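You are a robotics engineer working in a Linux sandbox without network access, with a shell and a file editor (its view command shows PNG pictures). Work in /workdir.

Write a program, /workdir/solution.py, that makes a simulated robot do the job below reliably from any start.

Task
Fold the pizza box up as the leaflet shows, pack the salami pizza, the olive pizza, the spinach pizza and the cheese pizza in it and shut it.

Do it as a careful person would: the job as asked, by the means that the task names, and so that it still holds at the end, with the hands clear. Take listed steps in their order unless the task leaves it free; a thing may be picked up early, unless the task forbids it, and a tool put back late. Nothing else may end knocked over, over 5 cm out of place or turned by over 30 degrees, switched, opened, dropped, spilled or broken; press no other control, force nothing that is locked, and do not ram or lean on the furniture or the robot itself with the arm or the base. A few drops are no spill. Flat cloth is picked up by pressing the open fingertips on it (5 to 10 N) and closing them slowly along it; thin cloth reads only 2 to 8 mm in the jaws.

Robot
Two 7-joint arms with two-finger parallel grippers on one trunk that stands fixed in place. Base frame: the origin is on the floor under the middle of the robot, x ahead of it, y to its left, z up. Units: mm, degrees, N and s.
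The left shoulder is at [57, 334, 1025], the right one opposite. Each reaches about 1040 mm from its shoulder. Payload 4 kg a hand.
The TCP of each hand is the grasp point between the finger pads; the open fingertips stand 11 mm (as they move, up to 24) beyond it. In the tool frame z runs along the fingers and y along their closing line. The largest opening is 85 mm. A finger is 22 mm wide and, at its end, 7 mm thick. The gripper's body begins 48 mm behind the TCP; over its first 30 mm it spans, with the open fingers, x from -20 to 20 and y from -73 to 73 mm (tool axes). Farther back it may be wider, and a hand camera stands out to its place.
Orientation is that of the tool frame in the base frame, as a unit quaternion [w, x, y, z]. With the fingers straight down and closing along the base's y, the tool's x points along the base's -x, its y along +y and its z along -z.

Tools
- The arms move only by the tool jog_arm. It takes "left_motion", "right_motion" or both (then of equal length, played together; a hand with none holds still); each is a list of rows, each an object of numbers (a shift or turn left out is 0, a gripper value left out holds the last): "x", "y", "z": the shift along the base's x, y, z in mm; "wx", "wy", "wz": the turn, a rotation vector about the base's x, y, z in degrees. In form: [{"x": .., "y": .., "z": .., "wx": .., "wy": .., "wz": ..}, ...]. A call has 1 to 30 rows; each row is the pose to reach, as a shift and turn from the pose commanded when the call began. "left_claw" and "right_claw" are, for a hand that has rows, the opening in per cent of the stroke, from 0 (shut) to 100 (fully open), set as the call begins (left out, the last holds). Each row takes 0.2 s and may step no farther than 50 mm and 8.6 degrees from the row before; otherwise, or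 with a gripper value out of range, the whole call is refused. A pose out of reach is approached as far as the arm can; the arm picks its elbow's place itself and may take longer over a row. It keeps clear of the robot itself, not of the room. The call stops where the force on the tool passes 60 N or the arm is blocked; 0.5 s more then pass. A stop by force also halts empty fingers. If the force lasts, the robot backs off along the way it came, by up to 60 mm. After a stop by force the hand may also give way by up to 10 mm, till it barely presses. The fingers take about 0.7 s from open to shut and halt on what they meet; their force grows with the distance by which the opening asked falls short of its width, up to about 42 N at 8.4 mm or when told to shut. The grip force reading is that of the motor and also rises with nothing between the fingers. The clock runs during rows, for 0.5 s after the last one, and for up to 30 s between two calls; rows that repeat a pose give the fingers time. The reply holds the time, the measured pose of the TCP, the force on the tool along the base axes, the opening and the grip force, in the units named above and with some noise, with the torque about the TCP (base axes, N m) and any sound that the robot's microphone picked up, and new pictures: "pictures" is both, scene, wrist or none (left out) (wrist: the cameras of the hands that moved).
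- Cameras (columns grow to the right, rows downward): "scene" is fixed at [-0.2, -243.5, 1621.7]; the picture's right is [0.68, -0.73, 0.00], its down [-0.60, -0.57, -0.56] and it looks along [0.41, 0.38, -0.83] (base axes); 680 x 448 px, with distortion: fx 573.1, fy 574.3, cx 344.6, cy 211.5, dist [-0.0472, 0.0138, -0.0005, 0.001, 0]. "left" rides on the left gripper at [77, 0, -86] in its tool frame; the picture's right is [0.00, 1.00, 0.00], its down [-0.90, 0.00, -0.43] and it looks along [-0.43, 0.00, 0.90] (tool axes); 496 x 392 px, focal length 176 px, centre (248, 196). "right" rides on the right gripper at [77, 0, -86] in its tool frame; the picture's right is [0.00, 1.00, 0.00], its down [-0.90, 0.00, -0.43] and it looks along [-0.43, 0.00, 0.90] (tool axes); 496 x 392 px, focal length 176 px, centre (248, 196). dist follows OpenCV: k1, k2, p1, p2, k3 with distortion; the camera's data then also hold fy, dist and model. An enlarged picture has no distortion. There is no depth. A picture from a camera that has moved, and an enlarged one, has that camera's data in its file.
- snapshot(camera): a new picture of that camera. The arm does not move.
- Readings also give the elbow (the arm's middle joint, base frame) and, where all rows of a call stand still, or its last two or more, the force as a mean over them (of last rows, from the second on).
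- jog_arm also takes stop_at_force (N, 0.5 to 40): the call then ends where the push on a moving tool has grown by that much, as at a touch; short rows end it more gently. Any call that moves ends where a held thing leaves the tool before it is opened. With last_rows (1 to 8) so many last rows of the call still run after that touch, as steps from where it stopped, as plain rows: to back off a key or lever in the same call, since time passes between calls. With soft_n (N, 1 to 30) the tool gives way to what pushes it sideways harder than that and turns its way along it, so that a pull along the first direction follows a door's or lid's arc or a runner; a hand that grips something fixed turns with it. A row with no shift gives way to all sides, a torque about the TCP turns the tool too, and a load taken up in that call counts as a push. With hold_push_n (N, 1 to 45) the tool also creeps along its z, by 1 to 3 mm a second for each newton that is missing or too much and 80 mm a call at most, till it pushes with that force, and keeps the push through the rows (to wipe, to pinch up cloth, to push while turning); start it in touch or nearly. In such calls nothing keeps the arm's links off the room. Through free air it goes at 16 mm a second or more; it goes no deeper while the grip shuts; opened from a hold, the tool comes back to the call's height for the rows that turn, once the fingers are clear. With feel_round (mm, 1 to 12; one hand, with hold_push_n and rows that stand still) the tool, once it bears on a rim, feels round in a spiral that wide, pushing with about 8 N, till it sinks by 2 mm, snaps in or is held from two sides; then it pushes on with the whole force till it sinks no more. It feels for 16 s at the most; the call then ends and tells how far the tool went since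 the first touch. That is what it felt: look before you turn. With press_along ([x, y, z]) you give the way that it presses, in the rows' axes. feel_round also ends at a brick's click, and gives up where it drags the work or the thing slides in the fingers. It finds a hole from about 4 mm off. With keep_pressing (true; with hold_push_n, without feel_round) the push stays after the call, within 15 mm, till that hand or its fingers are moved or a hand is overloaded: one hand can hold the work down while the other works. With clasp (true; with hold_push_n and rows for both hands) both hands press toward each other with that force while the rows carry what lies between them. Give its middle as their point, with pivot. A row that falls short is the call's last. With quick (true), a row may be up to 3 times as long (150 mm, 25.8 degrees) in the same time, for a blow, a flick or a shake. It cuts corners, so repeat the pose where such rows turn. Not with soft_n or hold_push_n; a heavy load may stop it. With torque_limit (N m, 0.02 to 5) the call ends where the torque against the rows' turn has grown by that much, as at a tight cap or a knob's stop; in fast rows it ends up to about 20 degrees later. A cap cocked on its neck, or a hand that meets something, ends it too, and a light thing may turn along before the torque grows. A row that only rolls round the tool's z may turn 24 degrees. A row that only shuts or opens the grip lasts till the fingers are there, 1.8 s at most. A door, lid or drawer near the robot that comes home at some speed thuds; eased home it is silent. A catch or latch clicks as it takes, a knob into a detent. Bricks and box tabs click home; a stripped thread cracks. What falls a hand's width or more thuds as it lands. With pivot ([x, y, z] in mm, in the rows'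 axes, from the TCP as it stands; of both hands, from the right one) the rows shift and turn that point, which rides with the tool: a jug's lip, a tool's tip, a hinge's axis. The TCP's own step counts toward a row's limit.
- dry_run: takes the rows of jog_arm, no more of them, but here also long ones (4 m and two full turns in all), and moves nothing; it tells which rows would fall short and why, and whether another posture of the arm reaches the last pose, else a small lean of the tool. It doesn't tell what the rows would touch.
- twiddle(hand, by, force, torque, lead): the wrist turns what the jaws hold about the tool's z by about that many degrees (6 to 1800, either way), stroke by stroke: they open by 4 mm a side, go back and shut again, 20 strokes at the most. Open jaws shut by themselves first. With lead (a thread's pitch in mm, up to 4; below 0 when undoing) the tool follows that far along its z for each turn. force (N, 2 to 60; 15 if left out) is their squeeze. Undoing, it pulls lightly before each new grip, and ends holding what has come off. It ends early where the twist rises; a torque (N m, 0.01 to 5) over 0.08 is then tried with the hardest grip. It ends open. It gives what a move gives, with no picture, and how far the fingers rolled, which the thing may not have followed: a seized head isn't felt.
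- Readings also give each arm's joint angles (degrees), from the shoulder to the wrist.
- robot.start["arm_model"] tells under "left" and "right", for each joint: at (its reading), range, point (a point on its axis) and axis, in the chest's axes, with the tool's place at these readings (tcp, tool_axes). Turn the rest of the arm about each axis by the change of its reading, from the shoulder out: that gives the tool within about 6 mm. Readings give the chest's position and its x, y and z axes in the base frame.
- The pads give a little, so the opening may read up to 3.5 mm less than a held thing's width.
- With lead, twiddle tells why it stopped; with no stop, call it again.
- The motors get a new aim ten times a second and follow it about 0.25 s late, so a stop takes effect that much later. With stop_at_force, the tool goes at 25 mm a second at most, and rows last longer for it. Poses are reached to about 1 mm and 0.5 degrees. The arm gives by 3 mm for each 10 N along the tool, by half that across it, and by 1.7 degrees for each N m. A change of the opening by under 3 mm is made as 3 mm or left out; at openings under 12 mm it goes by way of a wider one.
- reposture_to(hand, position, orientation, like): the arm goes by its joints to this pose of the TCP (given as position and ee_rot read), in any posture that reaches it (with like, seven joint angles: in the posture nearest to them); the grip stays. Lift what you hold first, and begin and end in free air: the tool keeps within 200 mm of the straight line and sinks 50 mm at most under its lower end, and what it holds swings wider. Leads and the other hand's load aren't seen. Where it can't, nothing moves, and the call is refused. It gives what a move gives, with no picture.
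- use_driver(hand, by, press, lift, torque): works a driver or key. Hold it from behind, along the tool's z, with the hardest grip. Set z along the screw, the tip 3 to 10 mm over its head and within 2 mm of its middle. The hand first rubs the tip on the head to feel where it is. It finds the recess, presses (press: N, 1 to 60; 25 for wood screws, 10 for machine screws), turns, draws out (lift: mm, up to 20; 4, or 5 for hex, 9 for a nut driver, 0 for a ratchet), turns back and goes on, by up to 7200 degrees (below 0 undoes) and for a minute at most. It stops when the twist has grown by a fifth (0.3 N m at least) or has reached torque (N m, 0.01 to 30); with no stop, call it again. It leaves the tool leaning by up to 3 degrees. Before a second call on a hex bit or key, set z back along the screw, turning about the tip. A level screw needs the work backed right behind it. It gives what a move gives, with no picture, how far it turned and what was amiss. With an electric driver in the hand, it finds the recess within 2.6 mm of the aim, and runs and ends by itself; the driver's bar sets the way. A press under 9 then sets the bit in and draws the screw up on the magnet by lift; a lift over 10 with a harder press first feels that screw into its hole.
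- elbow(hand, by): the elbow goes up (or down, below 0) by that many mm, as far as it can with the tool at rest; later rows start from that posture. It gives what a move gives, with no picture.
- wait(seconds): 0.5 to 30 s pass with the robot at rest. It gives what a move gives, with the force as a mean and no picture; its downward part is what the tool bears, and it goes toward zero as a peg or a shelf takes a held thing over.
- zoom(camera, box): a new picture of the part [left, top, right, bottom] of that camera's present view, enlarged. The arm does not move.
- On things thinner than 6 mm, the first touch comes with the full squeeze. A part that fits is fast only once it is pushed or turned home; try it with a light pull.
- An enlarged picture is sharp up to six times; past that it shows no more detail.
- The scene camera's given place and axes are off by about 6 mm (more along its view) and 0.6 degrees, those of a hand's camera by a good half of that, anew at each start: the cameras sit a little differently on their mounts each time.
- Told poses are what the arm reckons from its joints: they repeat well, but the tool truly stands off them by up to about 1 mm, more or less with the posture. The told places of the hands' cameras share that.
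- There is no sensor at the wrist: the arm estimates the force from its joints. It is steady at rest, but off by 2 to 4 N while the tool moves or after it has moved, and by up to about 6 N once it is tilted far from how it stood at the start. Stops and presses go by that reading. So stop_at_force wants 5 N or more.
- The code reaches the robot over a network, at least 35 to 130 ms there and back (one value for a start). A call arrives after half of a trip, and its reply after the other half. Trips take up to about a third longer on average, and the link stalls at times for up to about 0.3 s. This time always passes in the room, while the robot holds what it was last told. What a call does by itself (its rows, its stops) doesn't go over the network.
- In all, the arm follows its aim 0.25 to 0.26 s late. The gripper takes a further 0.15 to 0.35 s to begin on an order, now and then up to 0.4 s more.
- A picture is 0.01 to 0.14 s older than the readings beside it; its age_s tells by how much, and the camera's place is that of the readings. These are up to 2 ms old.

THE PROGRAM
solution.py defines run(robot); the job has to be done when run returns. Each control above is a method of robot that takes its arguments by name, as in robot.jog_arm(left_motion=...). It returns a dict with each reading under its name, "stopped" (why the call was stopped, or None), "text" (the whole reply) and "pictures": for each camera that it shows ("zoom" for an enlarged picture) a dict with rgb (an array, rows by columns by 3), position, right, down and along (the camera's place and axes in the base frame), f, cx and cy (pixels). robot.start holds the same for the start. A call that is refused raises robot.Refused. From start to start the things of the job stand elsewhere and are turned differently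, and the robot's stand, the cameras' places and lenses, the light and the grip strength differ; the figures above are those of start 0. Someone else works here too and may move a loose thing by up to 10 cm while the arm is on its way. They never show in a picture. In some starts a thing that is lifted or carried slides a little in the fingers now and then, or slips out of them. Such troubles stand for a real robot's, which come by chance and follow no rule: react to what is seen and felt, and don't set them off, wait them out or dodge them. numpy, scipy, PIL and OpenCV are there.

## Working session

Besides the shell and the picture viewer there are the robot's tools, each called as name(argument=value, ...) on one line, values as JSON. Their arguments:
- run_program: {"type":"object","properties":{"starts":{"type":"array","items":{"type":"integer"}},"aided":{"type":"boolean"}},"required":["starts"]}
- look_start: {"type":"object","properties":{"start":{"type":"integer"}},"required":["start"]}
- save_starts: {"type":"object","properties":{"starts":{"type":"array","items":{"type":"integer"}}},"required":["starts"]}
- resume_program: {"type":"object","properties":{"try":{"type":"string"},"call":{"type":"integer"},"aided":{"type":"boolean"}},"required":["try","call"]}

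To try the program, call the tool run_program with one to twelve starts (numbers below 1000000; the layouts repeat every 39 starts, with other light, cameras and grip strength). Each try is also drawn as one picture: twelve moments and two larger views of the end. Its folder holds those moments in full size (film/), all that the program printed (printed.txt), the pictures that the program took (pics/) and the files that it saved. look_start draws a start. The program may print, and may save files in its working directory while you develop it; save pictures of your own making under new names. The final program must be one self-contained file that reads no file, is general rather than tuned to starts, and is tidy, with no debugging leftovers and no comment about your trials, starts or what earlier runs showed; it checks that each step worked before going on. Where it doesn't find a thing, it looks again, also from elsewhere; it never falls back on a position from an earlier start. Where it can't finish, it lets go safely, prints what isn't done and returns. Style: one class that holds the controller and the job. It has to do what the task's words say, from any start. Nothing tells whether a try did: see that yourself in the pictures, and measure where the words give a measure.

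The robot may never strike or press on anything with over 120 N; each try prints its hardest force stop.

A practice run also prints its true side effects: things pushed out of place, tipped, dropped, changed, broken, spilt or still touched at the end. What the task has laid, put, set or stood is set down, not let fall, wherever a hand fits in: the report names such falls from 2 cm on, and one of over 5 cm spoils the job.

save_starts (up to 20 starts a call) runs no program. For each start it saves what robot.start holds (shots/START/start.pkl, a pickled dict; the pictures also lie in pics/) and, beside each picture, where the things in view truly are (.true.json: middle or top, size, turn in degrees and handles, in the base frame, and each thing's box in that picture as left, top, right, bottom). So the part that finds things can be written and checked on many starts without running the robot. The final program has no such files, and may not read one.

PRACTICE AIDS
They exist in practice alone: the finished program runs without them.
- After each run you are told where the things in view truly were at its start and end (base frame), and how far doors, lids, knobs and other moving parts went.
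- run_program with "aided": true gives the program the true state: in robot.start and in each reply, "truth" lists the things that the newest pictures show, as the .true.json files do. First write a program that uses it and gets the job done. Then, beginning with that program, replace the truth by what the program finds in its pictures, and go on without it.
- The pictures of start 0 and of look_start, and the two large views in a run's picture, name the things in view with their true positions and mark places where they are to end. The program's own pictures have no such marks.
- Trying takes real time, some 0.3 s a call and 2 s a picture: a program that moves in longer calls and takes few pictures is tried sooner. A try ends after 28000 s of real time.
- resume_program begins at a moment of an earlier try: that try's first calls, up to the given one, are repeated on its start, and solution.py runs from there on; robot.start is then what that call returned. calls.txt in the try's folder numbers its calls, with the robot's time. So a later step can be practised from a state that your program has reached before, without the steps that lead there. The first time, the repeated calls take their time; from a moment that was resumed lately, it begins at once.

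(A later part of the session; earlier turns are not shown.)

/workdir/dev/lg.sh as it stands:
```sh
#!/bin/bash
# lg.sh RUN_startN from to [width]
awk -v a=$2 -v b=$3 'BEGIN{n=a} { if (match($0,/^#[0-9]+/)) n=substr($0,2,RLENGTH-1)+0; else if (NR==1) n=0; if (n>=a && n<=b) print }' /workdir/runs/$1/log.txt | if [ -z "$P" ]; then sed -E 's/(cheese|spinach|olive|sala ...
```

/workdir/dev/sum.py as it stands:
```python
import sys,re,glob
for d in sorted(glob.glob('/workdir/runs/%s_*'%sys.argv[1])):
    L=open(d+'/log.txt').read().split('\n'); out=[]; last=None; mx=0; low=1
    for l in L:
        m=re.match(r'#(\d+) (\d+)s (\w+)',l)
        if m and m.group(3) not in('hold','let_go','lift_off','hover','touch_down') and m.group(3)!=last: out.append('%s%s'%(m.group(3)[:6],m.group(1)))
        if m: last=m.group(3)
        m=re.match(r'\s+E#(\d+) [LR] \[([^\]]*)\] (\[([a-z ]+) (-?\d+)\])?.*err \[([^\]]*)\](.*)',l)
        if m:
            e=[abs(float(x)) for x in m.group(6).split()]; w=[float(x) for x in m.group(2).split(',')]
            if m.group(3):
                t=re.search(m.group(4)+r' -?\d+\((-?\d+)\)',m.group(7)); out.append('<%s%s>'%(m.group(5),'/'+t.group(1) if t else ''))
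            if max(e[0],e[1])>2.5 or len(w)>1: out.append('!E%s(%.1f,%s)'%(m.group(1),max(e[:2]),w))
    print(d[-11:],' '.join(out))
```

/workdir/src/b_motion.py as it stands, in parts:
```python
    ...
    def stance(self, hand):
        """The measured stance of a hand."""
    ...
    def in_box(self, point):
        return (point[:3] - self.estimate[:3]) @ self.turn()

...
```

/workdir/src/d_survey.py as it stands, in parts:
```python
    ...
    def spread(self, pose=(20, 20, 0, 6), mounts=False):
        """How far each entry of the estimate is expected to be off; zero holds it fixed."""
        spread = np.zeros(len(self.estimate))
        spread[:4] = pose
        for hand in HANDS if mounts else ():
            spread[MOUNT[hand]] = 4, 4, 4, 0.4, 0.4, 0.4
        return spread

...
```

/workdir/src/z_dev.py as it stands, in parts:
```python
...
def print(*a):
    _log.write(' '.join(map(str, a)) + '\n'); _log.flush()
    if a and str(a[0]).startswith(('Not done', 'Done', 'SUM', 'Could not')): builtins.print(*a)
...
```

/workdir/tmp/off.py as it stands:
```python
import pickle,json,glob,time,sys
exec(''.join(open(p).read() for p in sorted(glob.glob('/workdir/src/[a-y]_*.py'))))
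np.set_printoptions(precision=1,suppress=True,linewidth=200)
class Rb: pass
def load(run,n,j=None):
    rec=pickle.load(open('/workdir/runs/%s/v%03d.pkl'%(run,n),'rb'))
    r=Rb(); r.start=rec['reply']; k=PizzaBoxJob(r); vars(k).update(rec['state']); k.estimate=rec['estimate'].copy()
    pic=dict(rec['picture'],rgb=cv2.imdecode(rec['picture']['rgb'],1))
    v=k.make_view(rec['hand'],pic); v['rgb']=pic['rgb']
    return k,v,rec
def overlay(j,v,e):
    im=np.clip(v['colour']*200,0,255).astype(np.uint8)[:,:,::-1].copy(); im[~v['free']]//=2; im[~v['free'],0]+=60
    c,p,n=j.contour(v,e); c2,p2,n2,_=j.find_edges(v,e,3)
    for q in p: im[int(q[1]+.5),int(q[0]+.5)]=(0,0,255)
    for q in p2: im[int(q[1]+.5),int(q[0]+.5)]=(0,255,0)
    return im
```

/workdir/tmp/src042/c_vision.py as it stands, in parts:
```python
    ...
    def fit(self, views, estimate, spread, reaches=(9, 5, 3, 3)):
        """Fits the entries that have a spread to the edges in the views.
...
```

run_program(starts=[10,28,17,1,36,11,0,3], aided=true)

```text
start 10: the program ran to its end; ended at 808 s after 509 calls; force stops 0; side effects: none; picture: runs/049_start10/film.png
truly, at the start (base frame, mm): pizza box middle [392.0, 83.0, 741.0], turned -4.0 degrees; salami pizza middle [291.0, -288.0, 760.0], turned -92.0 degrees; pizza box inside top [392.0, 85.0, 743.0], turned -4.0 degrees; olive pizza middle [289.0, -204.0, 760.0], turned -90.0 degrees; spinach pizza middle [405.0, -286.0, 760.0], turned -88.0 degrees; cheese pizza middle [403.0, -202.0, 760.0], turned -86.0 degrees; pizza box front wall middle [385.0, -37.0, 741.0], turned to -0.0 degrees (shut 90.0, open 0.0); pizza box wall top middle [383.0, -65.0, 741.0], turned to -0.0 degrees (shut 90.0, open 0.0); pizza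 box inner wall middle [381.0, -91.0, 741.0], turned to 0.0 degrees (shut 90.0, open 0.0); pizza box left front ear middle [269.0, -31.0, 741.0], turned to -0.0 degrees (shut 90.0, open 0.0); pizza box left side middle [277.0, 91.0, 741.0], turned to 0.0 degrees (shut 90.0, open 0.0); pizza box right front ear middle [500.0, -46.0, 741.0], turned to -0.0 degrees (shut 90.0, open 0.0); pizza box right side middle [508.0, 76.0, 741.0], turned to 0.0 degrees (shut 90.0, open 0.0); pizza box back wall middle [400.0, 204.0, 741.0], turned to -0.0 degrees (shut 90.0, open 0.0); pizza box left back ear middle [285.0, 211.0, 741.0], turned to 0.0 degrees (shut 90.0, open 0.0); pizza box right back ear middle [515.0, 196.0, 741.0], turned to 0.0 degrees (shut 90.0, open 0.0)
truly, at the end (base frame, mm): pizza box middle [354.0, 57.0, 741.0], turned 0.0 degrees; pizza box inside top [354.0, 59.0, 743.0], turned 0.0 degrees; pizza box wall top middle [355.0, -36.0, 790.0], turned to 89.4 degrees (shut 90.0, open 0.0); pizza box front wall middle [355.0, -39.0, 766.0], turned to 89.4 degrees (shut 90.0, open 0.0); pizza box inner wall middle [355.0, -32.0, 766.0], turned to 89.7 degrees (shut 90.0, open 0.0); pizza box lid flap middle [355.0, -28.0, 765.0], turned to 86.5 degrees (shut 90.0, open 0.0); pizza box left side middle [263.0, 57.0, 766.0], turned to 89.5 degrees (shut 90.0, open 0.0); pizza box left lid wing middle [269.0, 61.0, 768.0], turned to 95.5 degrees (shut 90.0, open 0.0); pizza box lid middle [354.0, 64.0, 787.0], turned to 93.3 degrees (shut 90.0, open 0.0); serving board middle [347.0, -245.0, 745.0], turned -89.0 degrees; pizza box right lid wing middle [439.0, 61.0, 769.0], turned to 96.9 degrees (shut 90.0, open 0.0); pizza box back wall middle [354.0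, 155.0, 766.0], turned to 88.1 degrees (shut 90.0, open 0.0); pizza box left back ear middle [290.0, 149.0, 766.0], turned to 94.5 degrees (shut 90.0, open 0.0); pizza box right side middle [446.0, 58.0, 766.0], turned to 89.4 degrees (shut 90.0, open 0.0); pizza box right back ear middle [419.0, 150.0, 766.0], turned to 91.4 degrees (shut 90.0, open 0.0); leaflet middle [643.0, 188.0, 873.0], turned -89.0 degrees
truly, parts that move: pizza box front wall turns from 90 (shut) to 0 (open) degrees: -0 at the start, -0 to 90.5 on the way, 89.4 at the end; pizza box wall top turns from 90 (shut) to 0 (open) degrees: -0 at the start, -0 to 91 on the way, 89.4 at the end; pizza box inner wall turns from 90 (shut) to 0 (open) degrees: 0 at the start, 0 to 124.3 on the way, 89.7 at the end; pizza box left front ear turns from 90 (shut) to 0 (open) degrees: -0 at the start, -20.4 to 172 on the way, 89.6 at the end; pizza box left side turns from 90 (shut) to 0 (open) degrees: 0 at the start, 0 to 143.4 on the way, 89.5 at the end; pizza box right front ear turns from 90 (shut) to 0 (open) degrees: -0 at the start, -18.2 to 172 on the way, 89.6 at the end; pizza box right side turns from 90 (shut) to 0 (open) degrees: 0 at the start, 0 to 142.6 on the way, 89.4 at the end; pizza box back wall turns from 90 (shut) to 0 (open) degrees: -0 at the start, -1.5 to 90.7 on the way, 88.1 at the end
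Done: the box is folded, packed and shut.

start 28: the program ran to its end; ended at 787 s after 523 calls; force stops 0; side effects: none; picture: runs/049_start28/film.png
truly, at the start (base frame, mm): pizza box middle [409.0, 92.0, 741.0], turned 8.0 degrees; salami pizza middle [355.0, -298.0, 760.0], turned -94.0 degrees; pizza box inside top [409.0, 93.0, 743.0], turned 8.0 degrees; olive pizza middle [356.0, -214.0, 760.0], turned -92.0 degrees; spinach pizza middle [469.0, -300.0, 760.0], turned -90.0 degrees; cheese pizza middle [470.0, -216.0, 760.0], turned -88.0 degrees; pizza box right side middle [524.0, 108.0, 741.0], turned to 0.0 degrees (shut 90.0, open 0.0); leaflet middle [682.0, 223.0, 873.0], turned -87.0 degrees; pizza box right back ear middle [507.0, 227.0, 741.0], turned to 0.0 degrees (shut 90.0, open 0.0); pizza box right front ear middle [541.0, -13.0, 741.0], turned to -0.0 degrees (shut 90.0, open 0.0); pizza box back wall middle [392.0, 211.0, 741.0], turned to -0.0 degrees (shut 90.0, open 0.0); pizza box front wall middle [426.0, -28.0, 741.0], turned to -0.0 degrees (shut 90.0, open 0.0); pizza box wall top middle [430.0, -55.0, 741.0], turned to -0.0 degrees (shut 90.0, open 0.0); pizza box inner wall middle [434.0, -82.0, 741.0], turned to 0.0 degrees (shut 90.0, open 0.0); pizza box right lid wing middle [481.0, 344.0, 741.0], turned to 0.0 degrees (shut 90.0, open 0.0); pizza box left side middle [295.0, 76.0, 741.0], turned to 0.0 degrees (shut 90.0, open 0.0)
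truly, at the end (base frame, mm): pizza box middle [378.0, 45.0, 741.0], turned 2.0 degrees; pizza box inside top [378.0, 47.0, 743.0], turned 2.0 degrees; cheese pizza middle [341.0, 8.0, 753.0], turned -178.0 degrees; pizza box wall top middle [382.0, -48.0, 790.0], turned to 89.8 degrees (shut 90.0, open 0.0); pizza box front wall middle [382.0, -52.0, 766.0], turned to 89.4 degrees (shut 90.0, open 0.0); pizza box inner wall middle [381.0, -45.0, 766.0], turned to 89.4 degrees (shut 90.0, open 0.0); pizza box lid flap middle [381.0, -40.0, 763.0], turned to 85.8 degrees (shut 90.0, open 0.0); pizza box left side middle [286.0, 41.0, 766.0], turned to 89.7 degrees (shut 90.0, open 0.0); pizza box left lid wing middle [294.0, 46.0, 767.0], turned to 98.5 degrees (shut 90.0, open 0.0); pizza box lid middle [378.0, 52.0, 786.0], turned to 94.0 degrees (shut 90.0, open 0.0); serving board middle [412.0, -257.0, 745.0], turned -91.0 degrees; pizza box right lid wing middle [462.0, 52.0, 767.0], turned to 97.4 degrees (shut 90.0, open 0.0); pizza box left back ear middle [310.0, 134.0, 766.0], turned to 94.2 degrees (shut 90.0, open 0.0); pizza box back wall middle [374.0, 142.0, 766.0], turned to 88.1 degrees (shut 90.0, open 0.0); pizza box right side middle [469.0, 49.0, 766.0], turned to 89.6 degrees (shut 90.0, open 0.0); pizza box right back ear middle [439.0, 140.0, 766.0], turned to 91.9 degrees (shut 90.0, open 0.0)
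truly, parts that move: pizza box right side turns from 90 (shut) to 0 (open) degrees: 0 at the start, 0 to 142.9 on the way, 89.6 at the end; pizza box right back ear turns from 90 (shut) to 0 (open) degrees: 0 at the start, -19 to 172 on the way, 91.9 at the end; pizza box right front ear turns from 90 (shut) to 0 (open) degrees: -0 at the start, -19 to 171.8 on the way, 89.6 at the end; pizza box back wall turns from 90 (shut) to 0 (open) degrees: -0 at the start, -1.3 to 90.7 on the way, 88.1 at the end; pizza box front wall turns from 90 (shut) to 0 (open) degrees: -0 at the start, -0 to 90.5 on the way, 89.4 at the end; pizza box wall top turns from 90 (shut) to 0 (open) degrees: -0 at the start, -0 to 90.5 on the way, 89.8 at the end; pizza box inner wall turns from 90 (shut) to 0 (open) degrees: 0 at the start, 0 to 122.4 on the way, 89.4 at the end; pizza box right lid wing turns from 90 (shut) to 0 (open) degrees: 0 at the start, 0 to 170.6 on the way, 97.4 at the end
Done: the box is folded, packed and shut.

start 17: the program ran to its end; ended at 772 s after 498 calls; force stops 0; side effects: none; picture: runs/049_start17/film.png
truly, at the start (base frame, mm): pizza box middle [331.0, 160.0, 741.0], turned -11.0 degrees; salami pizza middle [290.0, -186.0, 760.0], turned -92.0 degrees; pizza box inside top [331.0, 162.0, 743.0], turned -11.0 degrees; olive pizza middle [289.0, -102.0, 760.0], turned -90.0 degrees; spinach pizza middle [404.0, -183.0, 760.0], turned -88.0 degrees; cheese pizza middle [402.0, -99.0, 760.0], turned -86.0 degrees; leaflet middle [643.0, 248.0, 873.0], turned -85.0 degrees; pizza box right side middle [444.0, 138.0, 741.0], turned to 0.0 degrees (shut 90.0, open 0.0); pizza box right back ear middle [468.0,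 256.0, 741.0], turned to 0.0 degrees (shut 90.0, open 0.0); green shaker lid middle [620.0, -100.0, 820.0], turned -90.0 degrees; pizza box right front ear middle [421.0, 18.0, 741.0], turned to -0.0 degrees (shut 90.0, open 0.0); serving board middle [346.0, -143.0, 745.0], turned -89.0 degrees; oregano shaker middle [620.0, -100.0, 776.0], turned -90.0 degrees; pizza box back wall middle [354.0, 279.0, 741.0], turned to -0.0 degrees (shut 90.0, open 0.0); pizza box front wall middle [308.0, 42.0, 741.0], turned to -0.0 degrees (shut 90.0, open 0.0); pizza box wall top middle [302.0, 15.0, 741.0], turned to -0.0 degrees (shut 90.0, open 0.0)
truly, at the end (base frame, mm): pizza box middle [348.0, 91.0, 741.0], turned 2.0 degrees; pizza box inside top [348.0, 93.0, 743.0], turned 2.0 degrees; olive pizza middle [307.0, 131.0, 753.0], turned -178.0 degrees; spinach pizza middle [382.0, 55.0, 753.0], turned -178.0 degrees; cheese pizza middle [310.0, 52.0, 753.0], turned -178.0 degrees; pizza box wall top middle [351.0, -2.0, 790.0], turned to 88.6 degrees (shut 90.0, open 0.0); pizza box front wall middle [351.0, -6.0, 766.0], turned to 89.4 degrees (shut 90.0, open 0.0); pizza box inner wall middle [351.0, 1.0, 766.0], turned to 90.5 degrees (shut 90.0, open 0.0); pizza box lid flap middle [351.0, 6.0, 763.0], turned to 85.8 degrees (shut 90.0, open 0.0); serving board middle [346.0, -143.0, 745.0], turned -89.0 degrees; pizza box left side middle [256.0, 88.0, 766.0], turned to 89.7 degrees (shut 90.0, open 0.0); pizza box left lid wing middle [264.0, 92.0, 767.0], turned to 98.7 degrees (shut 90.0, open 0.0); pizza box lid middle [348.0, 98.0, 786.0], turned to 94.0 degrees (shut 90.0, open 0.0); pizza box right lid wing middle [433.0, 98.0, 767.0], turned to 94.7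 degrees (shut 90.0, open 0.0); pizza box back wall middle [344.0, 188.0, 766.0], turned to 88.1 degrees (shut 90.0, open 0.0); pizza box left back ear middle [280.0, 180.0, 766.0], turned to 94.3 degrees (shut 90.0, open 0.0)
truly, parts that move: pizza box right side turns from 90 (shut) to 0 (open) degrees: 0 at the start, 0 to 141 on the way, 89.1 at the end; pizza box right back ear turns from 90 (shut) to 0 (open) degrees: 0 at the start, -13.5 to 172 on the way, 92.9 at the end; pizza box right front ear turns from 90 (shut) to 0 (open) degrees: -0 at the start, -13.5 to 172 on the way, 89.6 at the end; pizza box back wall turns from 90 (shut) to 0 (open) degrees: -0 at the start, -1 to 90.7 on the way, 88.1 at the end; pizza box front wall turns from 90 (shut) to 0 (open) degrees: -0 at the start, -0 to 90.5 on the way, 89.4 at the end; pizza box wall top turns from 90 (shut) to 0 (open) degrees: -0 at the start, -0.1 to 90.2 on the way, 88.6 at the end; pizza box left back ear turns from 90 (shut) to 0 (open) degrees: 0 at the start, -22.5 to 172 on the way, 94.3 at the end; pizza box lid turns from 90 (shut) to 0 (open) degrees: 0 at the start, -1.2 to 94 on the way, 94 at the end
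Done: the box is folded, packed and shut.

start 1: the program ran to its end; ended at 759 s after 486 calls; force stops 0; side effects: none; picture: runs/049_start1/film.png
truly, at the start (base frame, mm): pizza box middle [408.0, 169.0, 741.0], turned -10.0 degrees; salami pizza middle [388.0, -183.0, 760.0], turned -102.0 degrees; pizza box inside top [408.0, 170.0, 743.0], turned -10.0 degrees; olive pizza middle [402.0, -100.0, 760.0], turned -100.0 degrees; spinach pizza middle [500.0, -202.0, 760.0], turned -98.0 degrees; cheese pizza middle [514.0, -119.0, 760.0], turned -96.0 degrees; serving board middle [451.0, -151.0, 745.0], turned -99.0 degrees; pizza box right side middle [522.0, 149.0, 741.0], turned to 0.0 degrees (shut 90.0, open 0.0); pizza box right back ear middle [542.0, 268.0, 741.0], turned to 0.0 degrees (shut 90.0, open 0.0); green shaker lid middle [720.0, -100.0, 820.0], turned -90.0 degrees; pizza box back wall middle [429.0, 288.0, 741.0], turned to -0.0 degrees (shut 90.0, open 0.0); pizza box right front ear middle [501.0, 29.0, 741.0], turned to -0.0 degrees (shut 90.0, open 0.0); pizza box front wall middle [388.0, 50.0, 741.0], turned to -0.0 degrees (shut 90.0, open 0.0); oregano shaker middle [720.0, -100.0, 776.0], turned -90.0 degrees; pizza box wall top middle [383.0, 23.0, 741.0], turned to -0.0 degrees (shut 90.0, open 0.0); pizza box right lid wing middle [553.0, 387.0, 741.0], turned to 0.0 degrees (shut 90.0, open 0.0)
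truly, at the end (base frame, mm): pizza box middle [433.0, 96.0, 741.0], turned 2.0 degrees; salami pizza middle [465.0, 139.0, 753.0], turned -178.0 degrees; pizza box inside top [433.0, 98.0, 743.0], turned 2.0 degrees; cheese pizza middle [395.0, 59.0, 753.0], turned -178.0 degrees; pizza box wall top middle [437.0, 3.0, 790.0], turned to 89.2 degrees (shut 90.0, open 0.0); pizza box front wall middle [437.0, -1.0, 766.0], turned to 89.4 degrees (shut 90.0, open 0.0); pizza box inner wall middle [437.0, 7.0, 766.0], turned to 90.0 degrees (shut 90.0, open 0.0); pizza box lid flap middle [437.0, 11.0, 763.0], turned to 85.3 degrees (shut 90.0, open 0.0); pizza box left side middle [342.0, 92.0, 766.0], turned to 89.6 degrees (shut 90.0, open 0.0); pizza box left lid wing middle [349.0, 97.0, 767.0], turned to 98.7 degrees (shut 90.0, open 0.0); serving board middle [451.0, -151.0, 745.0], turned -99.0 degrees; pizza box lid middle [433.0, 103.0, 786.0], turned to 94.5 degrees (shut 90.0, open 0.0); pizza box right lid wing middle [518.0, 104.0, 767.0], turned to 97.2 degrees (shut 90.0, open 0.0); pizza box back wall middle [429.0, 194.0, 766.0], turned to 87.6 degrees (shut 90.0, open 0.0); pizza box left back ear middle [365.0, 187.0, 766.0], turned to 90.1 degrees (shut 90.0, open 0.0); pizza box right side middle [525.0, 100.0, 766.0], turned to 89.6 degrees (shut 90.0, open 0.0)
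truly, parts that move: pizza box right side turns from 90 (shut) to 0 (open) degrees: 0 at the start, 0 to 143.3 on the way, 89.6 at the end; pizza box right back ear turns from 90 (shut) to 0 (open) degrees: 0 at the start, -20.2 to 172 on the way, 92.3 at the end; pizza box back wall turns from 90 (shut) to 0 (open) degrees: -0 at the start, -0.3 to 90.6 on the way, 87.6 at the end; pizza box right front ear turns from 90 (shut) to 0 (open) degrees: -0 at the start, -20.2 to 172 on the way, 89.6 at the end; pizza box front wall turns from 90 (shut) to 0 (open) degrees: -0 at the start, -0 to 90.5 on the way, 89.4 at the end; pizza box wall top turns from 90 (shut) to 0 (open) degrees: -0 at the start, -0.1 to 90.6 on the way, 89.2 at the end; pizza box right lid wing turns from 90 (shut) to 0 (open) degrees: 0 at the start, 0 to 172 on the way, 97.2 at the end; pizza box inner wall turns from 90 (shut) to 0 (open) degrees: 0 at the start, 0 to 122.8 on the way, 90 at the end
Done: the box is folded, packed and shut.

start 36: the program ran to its end; ended at 1012 s after 660 calls; force stops 0; side effects: none; picture: runs/049_start36/film.png
truly, at the start (base frame, mm): pizza box middle [567.0, 264.0, 741.0], turned 2.0 degrees; salami pizza middle [542.0, -86.0, 760.0], turned -84.0 degrees; pizza box inside top [566.0, 266.0, 743.0], turned 2.0 degrees; olive pizza middle [529.0, -3.0, 760.0], turned -82.0 degrees; spinach pizza middle [655.0, -68.0, 760.0], turned -80.0 degrees; cheese pizza middle [642.0, 15.0, 760.0], turned -78.0 degrees; pizza box left side middle [451.0, 259.0, 741.0], turned to 0.0 degrees (shut 90.0, open 0.0); pizza box back wall middle [562.0, 385.0, 741.0], turned to -0.0 degrees (shut 90.0, open 0.0); pizza box front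 wall middle [571.0, 143.0, 741.0], turned to -0.0 degrees (shut 90.0, open 0.0); pizza box left back ear middle [446.0, 380.0, 741.0], turned to 0.0 degrees (shut 90.0, open 0.0); pizza box left front ear middle [456.0, 137.0, 741.0], turned to -0.0 degrees (shut 90.0, open 0.0); pizza box right side middle [682.0, 269.0, 741.0], turned to 0.0 degrees (shut 90.0, open 0.0); pizza box wall top middle [573.0, 116.0, 741.0], turned to -0.0 degrees (shut 90.0, open 0.0); pizza box inner wall middle [574.0, 89.0, 741.0], turned to 0.0 degrees (shut 90.0, open 0.0); pizza box right back ear middle [677.0, 389.0, 741.0], turned to 0.0 degrees (shut 90.0, open 0.0); pizza box right front ear middle [687.0, 146.0, 741.0], turned to -0.0 degrees (shut 90.0, open 0.0)
truly, at the end (base frame, mm): pizza box middle [488.0, 182.0, 741.0], turned 2.0 degrees; salami pizza middle [522.0, 226.0, 753.0], turned -178.0 degrees; pizza box inside top [488.0, 184.0, 743.0], turned 2.0 degrees; olive pizza middle [518.0, 58.0, 750.0], turned -85.0 degrees; spinach pizza middle [655.0, -68.0, 760.0], turned -80.0 degrees; cheese pizza middle [642.0, 15.0, 760.0], turned -78.0 degrees; pizza box wall top middle [492.0, 88.0, 790.0], turned to 88.7 degrees (shut 90.0, open 0.0); pizza box front wall middle [492.0, 85.0, 766.0], turned to 89.4 degrees (shut 90.0, open 0.0); pizza box inner wall middle [492.0, 92.0, 766.0], turned to 90.4 degrees (shut 90.0, open 0.0); serving board middle [592.0, -36.0, 745.0], turned -81.0 degrees; pizza box left lid wing middle [394.0, 374.0, 846.0], turned to 94.8 degrees (shut 90.0, open 0.0); pizza box right side middle [580.0, 186.0, 766.0], turned to 89.2 degrees (shut 90.0, open 0.0); pizza box left side middle [396.0, 178.0, 766.0], turned to 89.2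 degrees (shut 90.0, open 0.0); pizza box lid flap middle [476.0, 456.0, 907.0], turned to 55.5 degrees (shut 90.0, open 0.0); pizza box lid middle [479.0, 387.0, 830.0], turned to -0.4 degrees (shut 90.0, open 0.0); pizza box left back ear middle [419.0, 271.0, 766.0], turned to 92.7 degrees (shut 90.0, open 0.0)
truly, parts that move: pizza box left side turns from 90 (shut) to 0 (open) degrees: 0 at the start, 0 to 145.3 on the way, 89.2 at the end; pizza box back wall turns from 90 (shut) to 0 (open) degrees: -0 at the start, -0.4 to 39.4 on the way, 39.4 at the end; pizza box front wall turns from 90 (shut) to 0 (open) degrees: -0 at the start, -0 to 90.5 on the way, 89.4 at the end; pizza box left back ear turns from 90 (shut) to 0 (open) degrees: 0 at the start, -25.7 to 172 on the way, 92.7 at the end; pizza box left front ear turns from 90 (shut) to 0 (open) degrees: -0 at the start, -25.8 to 172 on the way, 89.6 at the end; pizza box right side turns from 90 (shut) to 0 (open) degrees: 0 at the start, 0 to 142.4 on the way, 89.2 at the end; pizza box wall top turns from 90 (shut) to 0 (open) degrees: -0 at the start, -0 to 90.3 on the way, 88.7 at the end; pizza box inner wall turns from 90 (shut) to 0 (open) degrees: 0 at the start, -0.1 to 123.5 on the way, 90.4 at the end
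Could not pack the olive pizza: the olive pizza could not be packed.
Could not pack the olive pizza: the olive pizza could not be packed.
Could not pack the olive pizza: the olive pizza could not be packed.
Not done: pack the olive pizza, pack the spinach pizza, pack the cheese pizza, shut the lid.

start 11: the program ran to its end; ended at 786 s after 489 calls; force stops 0; side effects: none; picture: runs/049_start11/film.png
truly, at the start (base frame, mm): pizza box middle [315.0, 246.0, 741.0], turned 0.0 degrees; salami pizza middle [334.0, -141.0, 760.0], turned -85.0 degrees; pizza box inside top [315.0, 248.0, 743.0], turned 0.0 degrees; olive pizza middle [323.0, -58.0, 760.0], turned -83.0 degrees; spinach pizza middle [447.0, -126.0, 760.0], turned -81.0 degrees; cheese pizza middle [436.0, -43.0, 760.0], turned -79.0 degrees; leaflet middle [656.0, 273.0, 873.0], turned -85.0 degrees; pizza box right back ear middle [431.0, 365.0, 741.0], turned to 0.0 degrees (shut 90.0, open 0.0); pizza box right lid wing middle [423.0, 485.0, 741.0], turned to 0.0 degrees (shut 90.0, open 0.0); green shaker lid middle [620.0, -50.0, 820.0], turned -90.0 degrees; pizza box right side middle [431.0, 245.0, 741.0], turned to 0.0 degrees (shut 90.0, open 0.0); serving board middle [385.0, -92.0, 745.0], turned -82.0 degrees; oregano shaker middle [620.0, -50.0, 776.0], turned -90.0 degrees; pizza box back wall middle [316.0, 367.0, 741.0], turned to -0.0 degrees (shut 90.0, open 0.0); pizza box lid middle [317.0, 482.0, 741.0], turned to 0.0 degrees (shut 90.0, open 0.0); pizza box lid flap middle [317.0, 593.0, 741.0], turned to 0.0 degrees (shut 90.0, open 0.0)
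truly, at the end (base frame, mm): pizza box middle [354.0, 127.0, 741.0], turned 0.0 degrees; pizza box inside top [354.0, 129.0, 743.0], turned 0.0 degrees; spinach pizza middle [387.0, 91.0, 753.0], turned 180.0 degrees; cheese pizza middle [315.0, 91.0, 753.0], turned 180.0 degrees; pizza box wall top middle [353.0, 34.0, 790.0], turned to 88.9 degrees (shut 90.0, open 0.0); pizza box front wall middle [353.0, 30.0, 766.0], turned to 89.4 degrees (shut 90.0, open 0.0); pizza box inner wall middle [353.0, 37.0, 766.0], turned to 90.3 degrees (shut 90.0, open 0.0); pizza box lid flap middle [353.0, 42.0, 763.0], turned to 85.6 degrees (shut 90.0, open 0.0); pizza box left side middle [262.0, 127.0, 766.0], turned to 89.7 degrees (shut 90.0, open 0.0); pizza box left lid wing middle [269.0, 131.0, 767.0], turned to 98.6 degrees (shut 90.0, open 0.0); serving board middle [385.0, -92.0, 745.0], turned -82.0 degrees; pizza box lid middle [354.0, 134.0, 786.0], turned to 94.2 degrees (shut 90.0, open 0.0); pizza box right lid wing middle [439.0, 131.0, 767.0], turned to 96.2 degrees (shut 90.0, open 0.0); pizza box back wall middle [354.0, 225.0, 766.0], turned to 87.9 degrees (shut 90.0, open 0.0); pizza box left back ear middle [289.0, 219.0, 766.0], turned to 93.1 degrees (shut 90.0, open 0.0); pizza box right side middle [445.0, 127.0, 766.0], turned to 89.6 degrees (shut 90.0, open 0.0)
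truly, parts that move: pizza box right back ear turns from 90 (shut) to 0 (open) degrees: 0 at the start, -16.6 to 172 on the way, 92.9 at the end; pizza box right lid wing turns from 90 (shut) to 0 (open) degrees: 0 at the start, 0 to 163.4 on the way, 96.2 at the end; pizza box right side turns from 90 (shut) to 0 (open) degrees: 0 at the start, 0 to 142 on the way, 89.6 at the end; pizza box back wall turns from 90 (shut) to 0 (open) degrees: -0 at the start, -1.1 to 90.7 on the way, 87.9 at the end; pizza box lid turns from 90 (shut) to 0 (open) degrees: 0 at the start, -1.1 to 94.2 on the way, 94.2 at the end; pizza box lid flap turns from 90 (shut) to 0 (open) degrees: 0 at the start, 0 to 111.3 on the way, 85.6 at the end; pizza box left side turns from 90 (shut) to 0 (open) degrees: 0 at the start, 0 to 145.1 on the way, 89.7 at the end; pizza box front wall turns from 90 (shut) to 0 (open) degrees: -0 at the start, -0 to 90.5 on the way, 89.4 at the end
Done: the box is folded, packed and shut.

start 0: the program ran to its end; ended at 752 s after 510 calls; force stops 0; side effects: none; picture: runs/049_start0/film.png
truly, at the start (base frame, mm): pizza box middle [486.0, 268.0, 741.0], turned 2.0 degrees; salami pizza middle [407.0, -132.0, 760.0], turned -92.0 degrees; pizza box inside top [486.0, 269.0, 743.0], turned 2.0 degrees; olive pizza middle [405.0, -48.0, 760.0], turned -90.0 degrees; spinach pizza middle [521.0, -129.0, 760.0], turned -88.0 degrees; cheese pizza middle [519.0, -45.0, 760.0], turned -86.0 degrees; serving board middle [463.0, -88.0, 745.0], turned -89.0 degrees; pizza box left side middle [371.0, 263.0, 741.0], turned to 0.0 degrees (shut 90.0, open 0.0); pizza box back wall middle [482.0, 388.0, 741.0], turned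 to -0.0 degrees (shut 90.0, open 0.0); green shaker lid middle [720.0, -50.0, 820.0], turned -90.0 degrees; pizza box front wall middle [491.0, 147.0, 741.0], turned to -0.0 degrees (shut 90.0, open 0.0); pizza box right side middle [602.0, 272.0, 741.0], turned to 0.0 degrees (shut 90.0, open 0.0); pizza box left back ear middle [366.0, 383.0, 741.0], turned to 0.0 degrees (shut 90.0, open 0.0); pizza box wall top middle [492.0, 120.0, 741.0], turned to -0.0 degrees (shut 90.0, open 0.0); pizza box left front ear middle [376.0, 141.0, 741.0], turned to -0.0 degrees (shut 90.0, open 0.0); pizza box right back ear middle [597.0, 392.0, 741.0], turned to 0.0 degrees (shut 90.0, open 0.0)
truly, at the end (base frame, mm): pizza box middle [430.0, 117.0, 741.0], turned 2.0 degrees; pizza box inside top [430.0, 119.0, 743.0], turned 2.0 degrees; spinach pizza middle [466.0, 82.0, 753.0], turned -178.0 degrees; cheese pizza middle [392.0, 81.0, 753.0], turned -178.0 degrees; pizza box wall top middle [434.0, 24.0, 790.0], turned to 88.3 degrees (shut 90.0, open 0.0); pizza box front wall middle [434.0, 20.0, 766.0], turned to 89.4 degrees (shut 90.0, open 0.0); pizza box inner wall middle [434.0, 28.0, 766.0], turned to 90.8 degrees (shut 90.0, open 0.0); pizza box lid flap middle [434.0, 32.0, 763.0], turned to 85.5 degrees (shut 90.0, open 0.0); pizza box left side middle [339.0, 114.0, 766.0], turned to 89.7 degrees (shut 90.0, open 0.0); pizza box left lid wing middle [345.0, 118.0, 767.0], turned to 95.8 degrees (shut 90.0, open 0.0); serving board middle [463.0, -88.0, 745.0], turned -89.0 degrees; pizza box lid middle [430.0, 124.0, 786.0], turned to 94.3 degrees (shut 90.0, open 0.0); pizza box right lid wing middle [515.0, 125.0, 767.0], turned to 97.0 degrees (shut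 90.0, open 0.0); pizza box left back ear middle [363.0, 207.0, 766.0], turned to 92.0 degrees (shut 90.0, open 0.0); pizza box back wall middle [427.0, 215.0, 766.0], turned to 87.8 degrees (shut 90.0, open 0.0); pizza box right side middle [522.0, 121.0, 766.0], turned to 89.6 degrees (shut 90.0, open 0.0)
truly, parts that move: pizza box left side turns from 90 (shut) to 0 (open) degrees: 0 at the start, 0 to 143.8 on the way, 89.7 at the end; pizza box back wall turns from 90 (shut) to 0 (open) degrees: -0 at the start, -0.1 to 90.6 on the way, 87.8 at the end; pizza box front wall turns from 90 (shut) to 0 (open) degrees: -0 at the start, -0 to 90.5 on the way, 89.4 at the end; pizza box right side turns from 90 (shut) to 0 (open) degrees: 0 at the start, 0 to 141.2 on the way, 89.6 at the end; pizza box left back ear turns from 90 (shut) to 0 (open) degrees: 0 at the start, -21.7 to 172 on the way, 92 at the end; pizza box wall top turns from 90 (shut) to 0 (open) degrees: -0 at the start, -0.1 to 90 on the way, 88.3 at the end; pizza box left front ear turns from 90 (shut) to 0 (open) degrees: -0 at the start, -21.7 to 172 on the way, 89.6 at the end; pizza box right back ear turns from 90 (shut) to 0 (open) degrees: 0 at the start, -14 to 172 on the way, 92.6 at the end
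Done: the box is folded, packed and shut.

start 3: the program ran to its end; ended at 807 s after 528 calls; force stops 0; side effects: none; picture: runs/049_start3/film.png
truly, at the start (base frame, mm): pizza box middle [417.0, 216.0, 741.0], turned 18.0 degrees; salami pizza middle [436.0, -169.0, 760.0], turned -99.0 degrees; pizza box inside top [416.0, 217.0, 743.0], turned 18.0 degrees; olive pizza middle [444.0, -85.0, 760.0], turned -97.0 degrees; spinach pizza middle [549.0, -180.0, 760.0], turned -95.0 degrees; cheese pizza middle [558.0, -96.0, 760.0], turned -93.0 degrees; serving board middle [497.0, -133.0, 745.0], turned -96.0 degrees; green shaker lid middle [670.0, -100.0, 820.0], turned -90.0 degrees; pizza box front wall middle [453.0, 101.0, 741.0], turned to -0.0 degrees (shut 90.0, open 0.0); pizza box left side middle [307.0, 181.0, 741.0], turned to 0.0 degrees (shut 90.0, open 0.0); pizza box right side middle [527.0, 251.0, 741.0], turned to 0.0 degrees (shut 90.0, open 0.0); pizza box wall top middle [462.0, 75.0, 741.0], turned to -0.0 degrees (shut 90.0, open 0.0); pizza box back wall middle [380.0, 331.0, 741.0], turned to -0.0 degrees (shut 90.0, open 0.0); pizza box left front ear middle [344.0, 64.0, 741.0], turned to -0.0 degrees (shut 90.0, open 0.0); oregano shaker middle [670.0, -100.0, 776.0], turned -90.0 degrees; pizza box inner wall middle [470.0, 49.0, 741.0], turned to 0.0 degrees (shut 90.0, open 0.0)
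truly, at the end (base frame, mm): pizza box middle [378.0, 88.0, 741.0], turned 2.0 degrees; salami pizza middle [409.0, 132.0, 753.0], turned -178.0 degrees; pizza box inside top [378.0, 90.0, 743.0], turned 2.0 degrees; olive pizza middle [338.0, 130.0, 753.0], turned -178.0 degrees; spinach pizza middle [413.0, 54.0, 753.0], turned -178.0 degrees; cheese pizza middle [341.0, 52.0, 753.0], turned -178.0 degrees; pizza box wall top middle [382.0, -5.0, 790.0], turned to 88.8 degrees (shut 90.0, open 0.0); pizza box front wall middle [382.0, -8.0, 766.0], turned to 89.4 degrees (shut 90.0, open 0.0); pizza box inner wall middle [381.0, -1.0, 766.0], turned to 90.3 degrees (shut 90.0, open 0.0); pizza box lid flap middle [381.0, 3.0, 763.0], turned to 85.5 degrees (shut 90.0, open 0.0); pizza box left side middle [287.0, 85.0, 766.0], turned to 89.6 degrees (shut 90.0, open 0.0); pizza box left lid wing middle [294.0, 90.0, 767.0], turned to 98.8 degrees (shut 90.0, open 0.0); pizza box lid middle [378.0, 95.0, 786.0], turned to 94.3 degrees (shut 90.0, open 0.0); serving board middle [497.0, -133.0, 745.0], turned -96.0 degrees; pizza box right lid wing middle [464.0, 96.0, 767.0], turned to 93.6 degrees (shut 90.0, open 0.0); pizza box back wall middle [375.0, 186.0, 766.0], turned to 87.8 degrees (shut 90.0, open 0.0)
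truly, parts that move: pizza box front wall turns from 90 (shut) to 0 (open) degrees: -0 at the start, -0 to 90.5 on the way, 89.4 at the end; pizza box left side turns from 90 (shut) to 0 (open) degrees: 0 at the start, 0 to 145.3 on the way, 89.6 at the end; pizza box right side turns from 90 (shut) to 0 (open) degrees: 0 at the start, 0 to 140.8 on the way, 89.5 at the end; pizza box wall top turns from 90 (shut) to 0 (open) degrees: -0 at the start, -0.1 to 90.3 on the way, 88.8 at the end; pizza box back wall turns from 90 (shut) to 0 (open) degrees: -0 at the start, -0.9 to 90.7 on the way, 87.8 at the end; pizza box left front ear turns from 90 (shut) to 0 (open) degrees: -0 at the start, -25.6 to 172 on the way, 89.6 at the end; pizza box inner wall turns from 90 (shut) to 0 (open) degrees: 0 at the start, 0 to 123.6 on the way, 90.3 at the end; pizza box left back ear turns from 90 (shut) to 0 (open) degrees: 0 at the start, -25.6 to 172 on the way, 94.6 at the end
Done: the box is folded, packed and shut.
```

```bash
cd /workdir
n=$(grep "STEP.*olive" runs/049_start36/log.txt | awk '{print $2}'); P=1 dev/lg.sh 049_start36 $n $((n+42)) 170; python3 dev/sum.py 049 | sed -E 's/ (find_b|survey|slide|place_|take_p|lift_e|bend_o|fold|tuck_e|lift_f|roll_f|latch_|raise_|new_in|seek|pick|set_in|releas|shut_l|lid_is|tuck)[0-9]+//g' | cut -c1-420
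```

```text
#381 606s new_in_box R [-0. -38.9 149.8 -90.] F[0.2 1.4 -0.1] o0.0 g32 
 P#383 salami [-0.2 -0.4]
 C None 0.01
#384 611s seek R [60. -240.5 171. -2.5] F[0.5 1.3 -0.6] o0.0 g32 
 P#386 olive [1. 0.]; cheese [1. 0.]
#387 614s pick R [33.7 -186.2 67.5 6.2] F[-0.1] o65.7 g0 
 P#389 olive [1. 0.3]
#390 617s pick R [34.1 -184.4 36.1 5.7] F[-0.7] o65.7 g0 
 P#392 olive [1.2 0.]
#393 619s pick R [33.8 -184.9 31.5 5.7] F[0.6] o65.7 g0 
#394 620s pick R [34.3 -185. 11.6 5.7] F[-0.3] o65.7 g0 
#395 622s pick R [34.6 -184.9 12.3 5.7] F[0.1 0.8 2.5] o45.6 g3 
#396 624s set_in_box R [34.6 -184.5 67.2 5.7] F[0.4 1.3 -0.7] o45.2 g2 
 T: olive pizza [530, -2, 815] y-82.0 t0
 C [-0.8 2.8] 0.18
 H#398 [-0.7 2.8] 2.4
#399 627s set_in_box R [7.3 -99.3 66.7 -30.8] F[-0.7 1.1 -1.2] o44.8 g0 stopped in row 6 (right hand): LEFT
 T: olive pizza [518, 58, 750] y-85.0 t0
#400 629s set_in_box R [-36.1 42.2 68. -90.2] F[0.1 1.2 -0.3] o44.8 g0 
 E#402 R [0.96] [488. 180.7 740.1 2.6] err [0. -1.3] near back ear 95(93), far back ear 95(92)
#403 631s set_in_box R [-35.8 42.1 67.9 -90.] F[0.7 1.4 -0.2] o44.8 g0 
 C None 0.06
 H#405 None 0.0
#406 634s release R [-35.7 42. 68.1 -90.] F[-0.3 1.1 0.3] o58.8 g0 
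#407 635s release R [-36.2 41.7 135.4 -90.] F[1.1] o58.4 g0 
#408 637s new_in_box R [-0. -40.6 150. -89.9] F[1.1] o0.0 g35 
 P#410 salami [-0.2 -0.3]
 C None 0.01
#411 642s seek R [59. -240.9 169.7 -2.4] F[-0.5 0.6 -1.8] o0.0 g35 
 P#413 olive [-1.3 -3.7 10.1 1.]; cheese [0.5 0.]
#414 647s pick R [23.4 -127.5 67.1 -86.6] F[-0.6] o85.3 g0 
 P#416 
 C None 0.03
#417 650s pick R [22.4 -127.4 68.2 -86.5] F[-0.8] o85.3 g0 
#418 651s new_in_box R [-0.7 -40.1 149.6 -90.2] F[1.5 -1.7 -0.6] o0.0 g34 
 P#420 salami [-0.2 -0.3]
 C None 0.01
#421 656s seek R [59.3 -240.2 170.5 -2.7] F[0.8 -0.6 -1.1] o0.0 g34 
 P#423 olive [-1. -4. 10.1 0.5]; cheese [0.7 -0.2]
/049_start0 <0> <24> <85> <-0> <18> <84> <85> <85> <86> <83> <83> <84> <84> <84> <3/0> <35/32> <93/89> <0> <19> <101/98> <0> <27/24> <57> <0> <25> <96> <-0> <11> <39/12> !E491(0.7,[0.99, 0.0, 0.26, 0.75]) !E508(0.5,[0.83, 0.98, 0.76, 0.76])
/049_start1 <1> <25> <86> <-0> <27> <85> !E97(1.4,[0.56, 0.0, 0.0, 0.0]) <86> <85> <86> <84> <84> <86> <84> <82> <6/0> <35/32> <90> <-0> <27/24> <102> <0> <27/24> <56> <0> <25/23> <117/99> <-0> <11> <40/12> !E467(0.7,[0.99, 0.0, 0.0, 0.75]) !E484(1.2,[0.81, 0.98, 0.73, 0.74])
049_start10 <2/0> <25/22> <85> <0> <24> <85> <86> <85> <86> <77> <76> <85> <85> <84> <7/0> <35/32> <89> <1> <3> <20> <98> <-1> <27/25> <56> <1> <26/22> <95> <0> <10> <40/11> !E490(0.8,[0.99, 0.0, 0.26, 0.74]) !E507(1.0,[0.77, 0.95, 0.74, 0.71])
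049_start11 <1> <26/24> <87> <-1> <26> <85> !E97(0.8,[0.63, 0.0, 0.0, 0.0]) <86> <84> <87> <85> <86> <86> <84> <84> <5/0> <34/31> <89> <0> <25> <101/96> <1> <26/24> <58/56> <0> <28/26> <96/99> <0> <11> <39/12> !E470(0.5,[0.99, 0.0, 0.26, 0.0]) !E487(0.7,[0.81, 0.98, 0.72, 0.76])
049_start17 <-0> <24> <86> <-1> <24> <83> <85> <84> <87> <76> <77> <84> <83> <84> <6/0> <34/30> <90> <0> <25> <94> <1> <27> <57> <-2/0> <23> <100> <0> <11> <39/12> !E479(0.7,[0.94, 0.0, 0.27, 0.75]) !E496(0.5,[0.83, 0.99, 0.75, 0.75])
049_start28 <1> <1> <22> <86> <0> <26> <84> !E121(1.9,[0.62, 0.0, 0.0, 0.62]) <86> <85> <87> <77> <76> <86> <84> <81> <5/0> <34> <90> <1> <24> <117/101> <2> <27/24> <57> <1> <26> <96/99> <-0> <11> <40/12> !E504(1.2,[0.98, 0.0, 0.0, 0.74]) !E521(0.8,[0.82, 0.99, 0.74, 0.75])
/049_start3 <1> <25> <86> <-0> <25> <84> <85> <84> <87> <77> <77> !E145(1.6,[0.0, 0.0, 0.0, 0.0, 1.0]) <85> <84> <83> <7/0> <32> <89> <0> <15> <25> <94> <0> <26> <56> <1> <25> <101> <0> <11> <40/12> !E509(2.3,[0.99, 0.0, 0.0, 0.75]) !E526(0.9,[0.81, 0.98, 0.73, 0.75])
049_start36 <1> <25> <86> <-2> <27> <84> <85> <84> <87> <83> <83> <85> <84> <84> <4/0> <33/28> <90> <1> <26> <117/98> <1> <27> <57> <1> <16/14> <95> <-0> <11> <40/12> draw_b479 draw_b569 draw_b658
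```

```bash
cd /workdir
cp -r src src_049; cat > tmp/t18.py <<'E'
import sys,re; sys.path.insert(0,'/workdir/tmp')
from off import *
for run in ('049_start10','049_start0','049_start3','049_start11'):
    L=open('/workdir/runs/%s/log.txt'%run).read(); out=[]
    for m in re.finditer(r'([PH])#(\d+)',L):
        j,v,rec=load(run,int(m.group(2))); p=j.in_box(j.stance('right'))
        if abs(p[1]+38)<6 and p[2]>60 and j.packed==3:
            e,err,sh=j.fit([v],j.estimate,j.spread()); still=j.spread((1e-3,1e-3,0,1e-3))
            mv=j.estimate.copy(); mv[1]+=15
            out.append('w%d sh%.2f err%s d%s still %.2f moved %.2f'%(p[2],sh,err[[0,1,3]],(e-j.estimate)[[0,1,3]],j.fit([v],j.estimate,still,(3,))[2],j.fit([v],mv,still,(3,))[2]))
    print(run,*out,sep=' | ')
E
python3 tmp/t18.py; grep "STEP.*salami" runs/049_start{0,10,3}/log.txt; grep -h -A1 "^#.* tuck L" runs/049_start{0,10,3,11}/log.txt | sed -E 's/ +/ /g' | cut -c1-170 | head -16
```

```text
049_start10 | w150 sh0.99 err[0.1 0.2 0.1] d[-0.3  1.1  0. ] still 0.95 moved 0.53 | w67 sh0.91 err[0.1 0.3 0.2] d[0.6 0.1 0.2] still 0.82 moved 0.63 | w150 sh0.98 err[0.1 0.2 0.1] d[-0.1  1.1  0. ] still 0.95 moved 0.53
049_start0 | w150 sh0.75 err[0.1 0.5 0.1] d[-0.4 -2.2 -0. ] still 0.72 moved 0.56 | w67 sh0.73 err[ 0.7 20.   0.1] d[0.1 0.  0.3] still 0.74 moved 0.59 | w150 sh0.78 err[0.2 0.4 0.1] d[-0.  -2.9 -0. ] still 0.69 moved 0.57
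049_start3 | w150 sh0.97 err[0.2 0.2 0.1] d[-0.3  0.  -0. ] still 0.96 moved 0.46 | w67 sh0.62 err[0.2 0.6 0.2] d[ 0.5 -9.   0.7] still 0.46 moved 0.45 | w149 sh1.00 err[0.2 0.2 0.1] d[-0.3  0.6 -0. ] still 0.98 moved 0.51
049_start11 | w149 sh0.84 err[0.2 0.3 0.1] d[ 0.1  1.2 -0. ] still 0.82 moved 0.51 | w67 sh0.76 err[ 0.1 20.   0.2] d[-0.4  0.  -0.1] still 0.76 moved 0.74 | w149 sh0.83 err[0.2 0.3 0.1] d[-0.1  1.1 -0. ] still 0.81 moved 0.53
runs/049_start0/log.txt:STEP 356 pack the salami pizza
runs/049_start10/log.txt:STEP 354 pack the salami pizza
runs/049_start3/log.txt:STEP 369 pack the salami pizza
#498 727s tuck L [ 0.1 50. 44.9 180.4 0.1 -14. ] F[-3.8 4.1 6.9] o85.6 g1 R [ 0.1 -93.6 56.3 -90.1 -0. 34.8] F[-0.6 -0.3 0.3] o0.0 g32 
 T: lid_flap=107 lid=77 back_wall=91
#499 728s tuck L [ -0.3 50.3 40.4 180.3 0.3 -10.7] F[-0.8 1.4 3.3] o85.3 g0 R [ -0.4 -109. 59.2 -90. -0.1 35. ] F[-2.1 1.9 0.8] o0.0 g33 
 T: salami pizza [462, 160, 753] y-178.0 t0 pizza box [430, 117, 741] y2.0 t0 lid_flap=94 lid=83 back_wall=90
--
#497 784s tuck L [ -0.7 50.5 44.7 180.2 -0.1 -14. ] F[-1.7 3.4 5.4] o85.7 g1 R [ 0.3 -93. 56.8 -90.2 -0.4 34.8] F[ 1.1 -2.4 -0.6] o0.0 g33 
 T: lid_flap=108 lid=77 back_wall=91
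#498 785s tuck L [ -0.6 50.9 40.2 179.9 -0.3 -10.9] F[1.3 0.9 4. ] o85.7 g1 R [ -0.1 -108.8 59.7 -90.1 -0.4 35.2] F[0. 1.6 2. ] o0.0 g34 
 T: lid_flap=95 lid=82
--
#516 781s tuck L [ -1.2 51.6 43.2 180.1 0.1 -14.1] F[-1.6 2.8 6.2] o85.6 g2 R [ -0.7 -93.3 57.5 -90. 0. 35. ] F[-0.3 -1.6 0.4] o0.0 g30 
 T: lid_flap=104 lid=80
#517 782s tuck L [ -1. 50.9 39.2 180.1 0.2 -10.7] F[-1. 1.5 4.9] o85.1 g0 R [ 0. -108.4 60.6 -89.9 0.1 35.2] F[-0.9 0.8 -0.3] o0.0 g31 
 T: lid_flap=95 lid=83 back_wall=91
--
#477 762s tuck L [ -0.2 51.1 43.6 180.2 0.1 -13.9] F[-1.9 3.5 5.9] o85.6 g1 R [ -0.9 -94.1 57.3 -90.2 -0.3 34.9] F[ 2.6 -2. 0.4] o0.0 g25 
```

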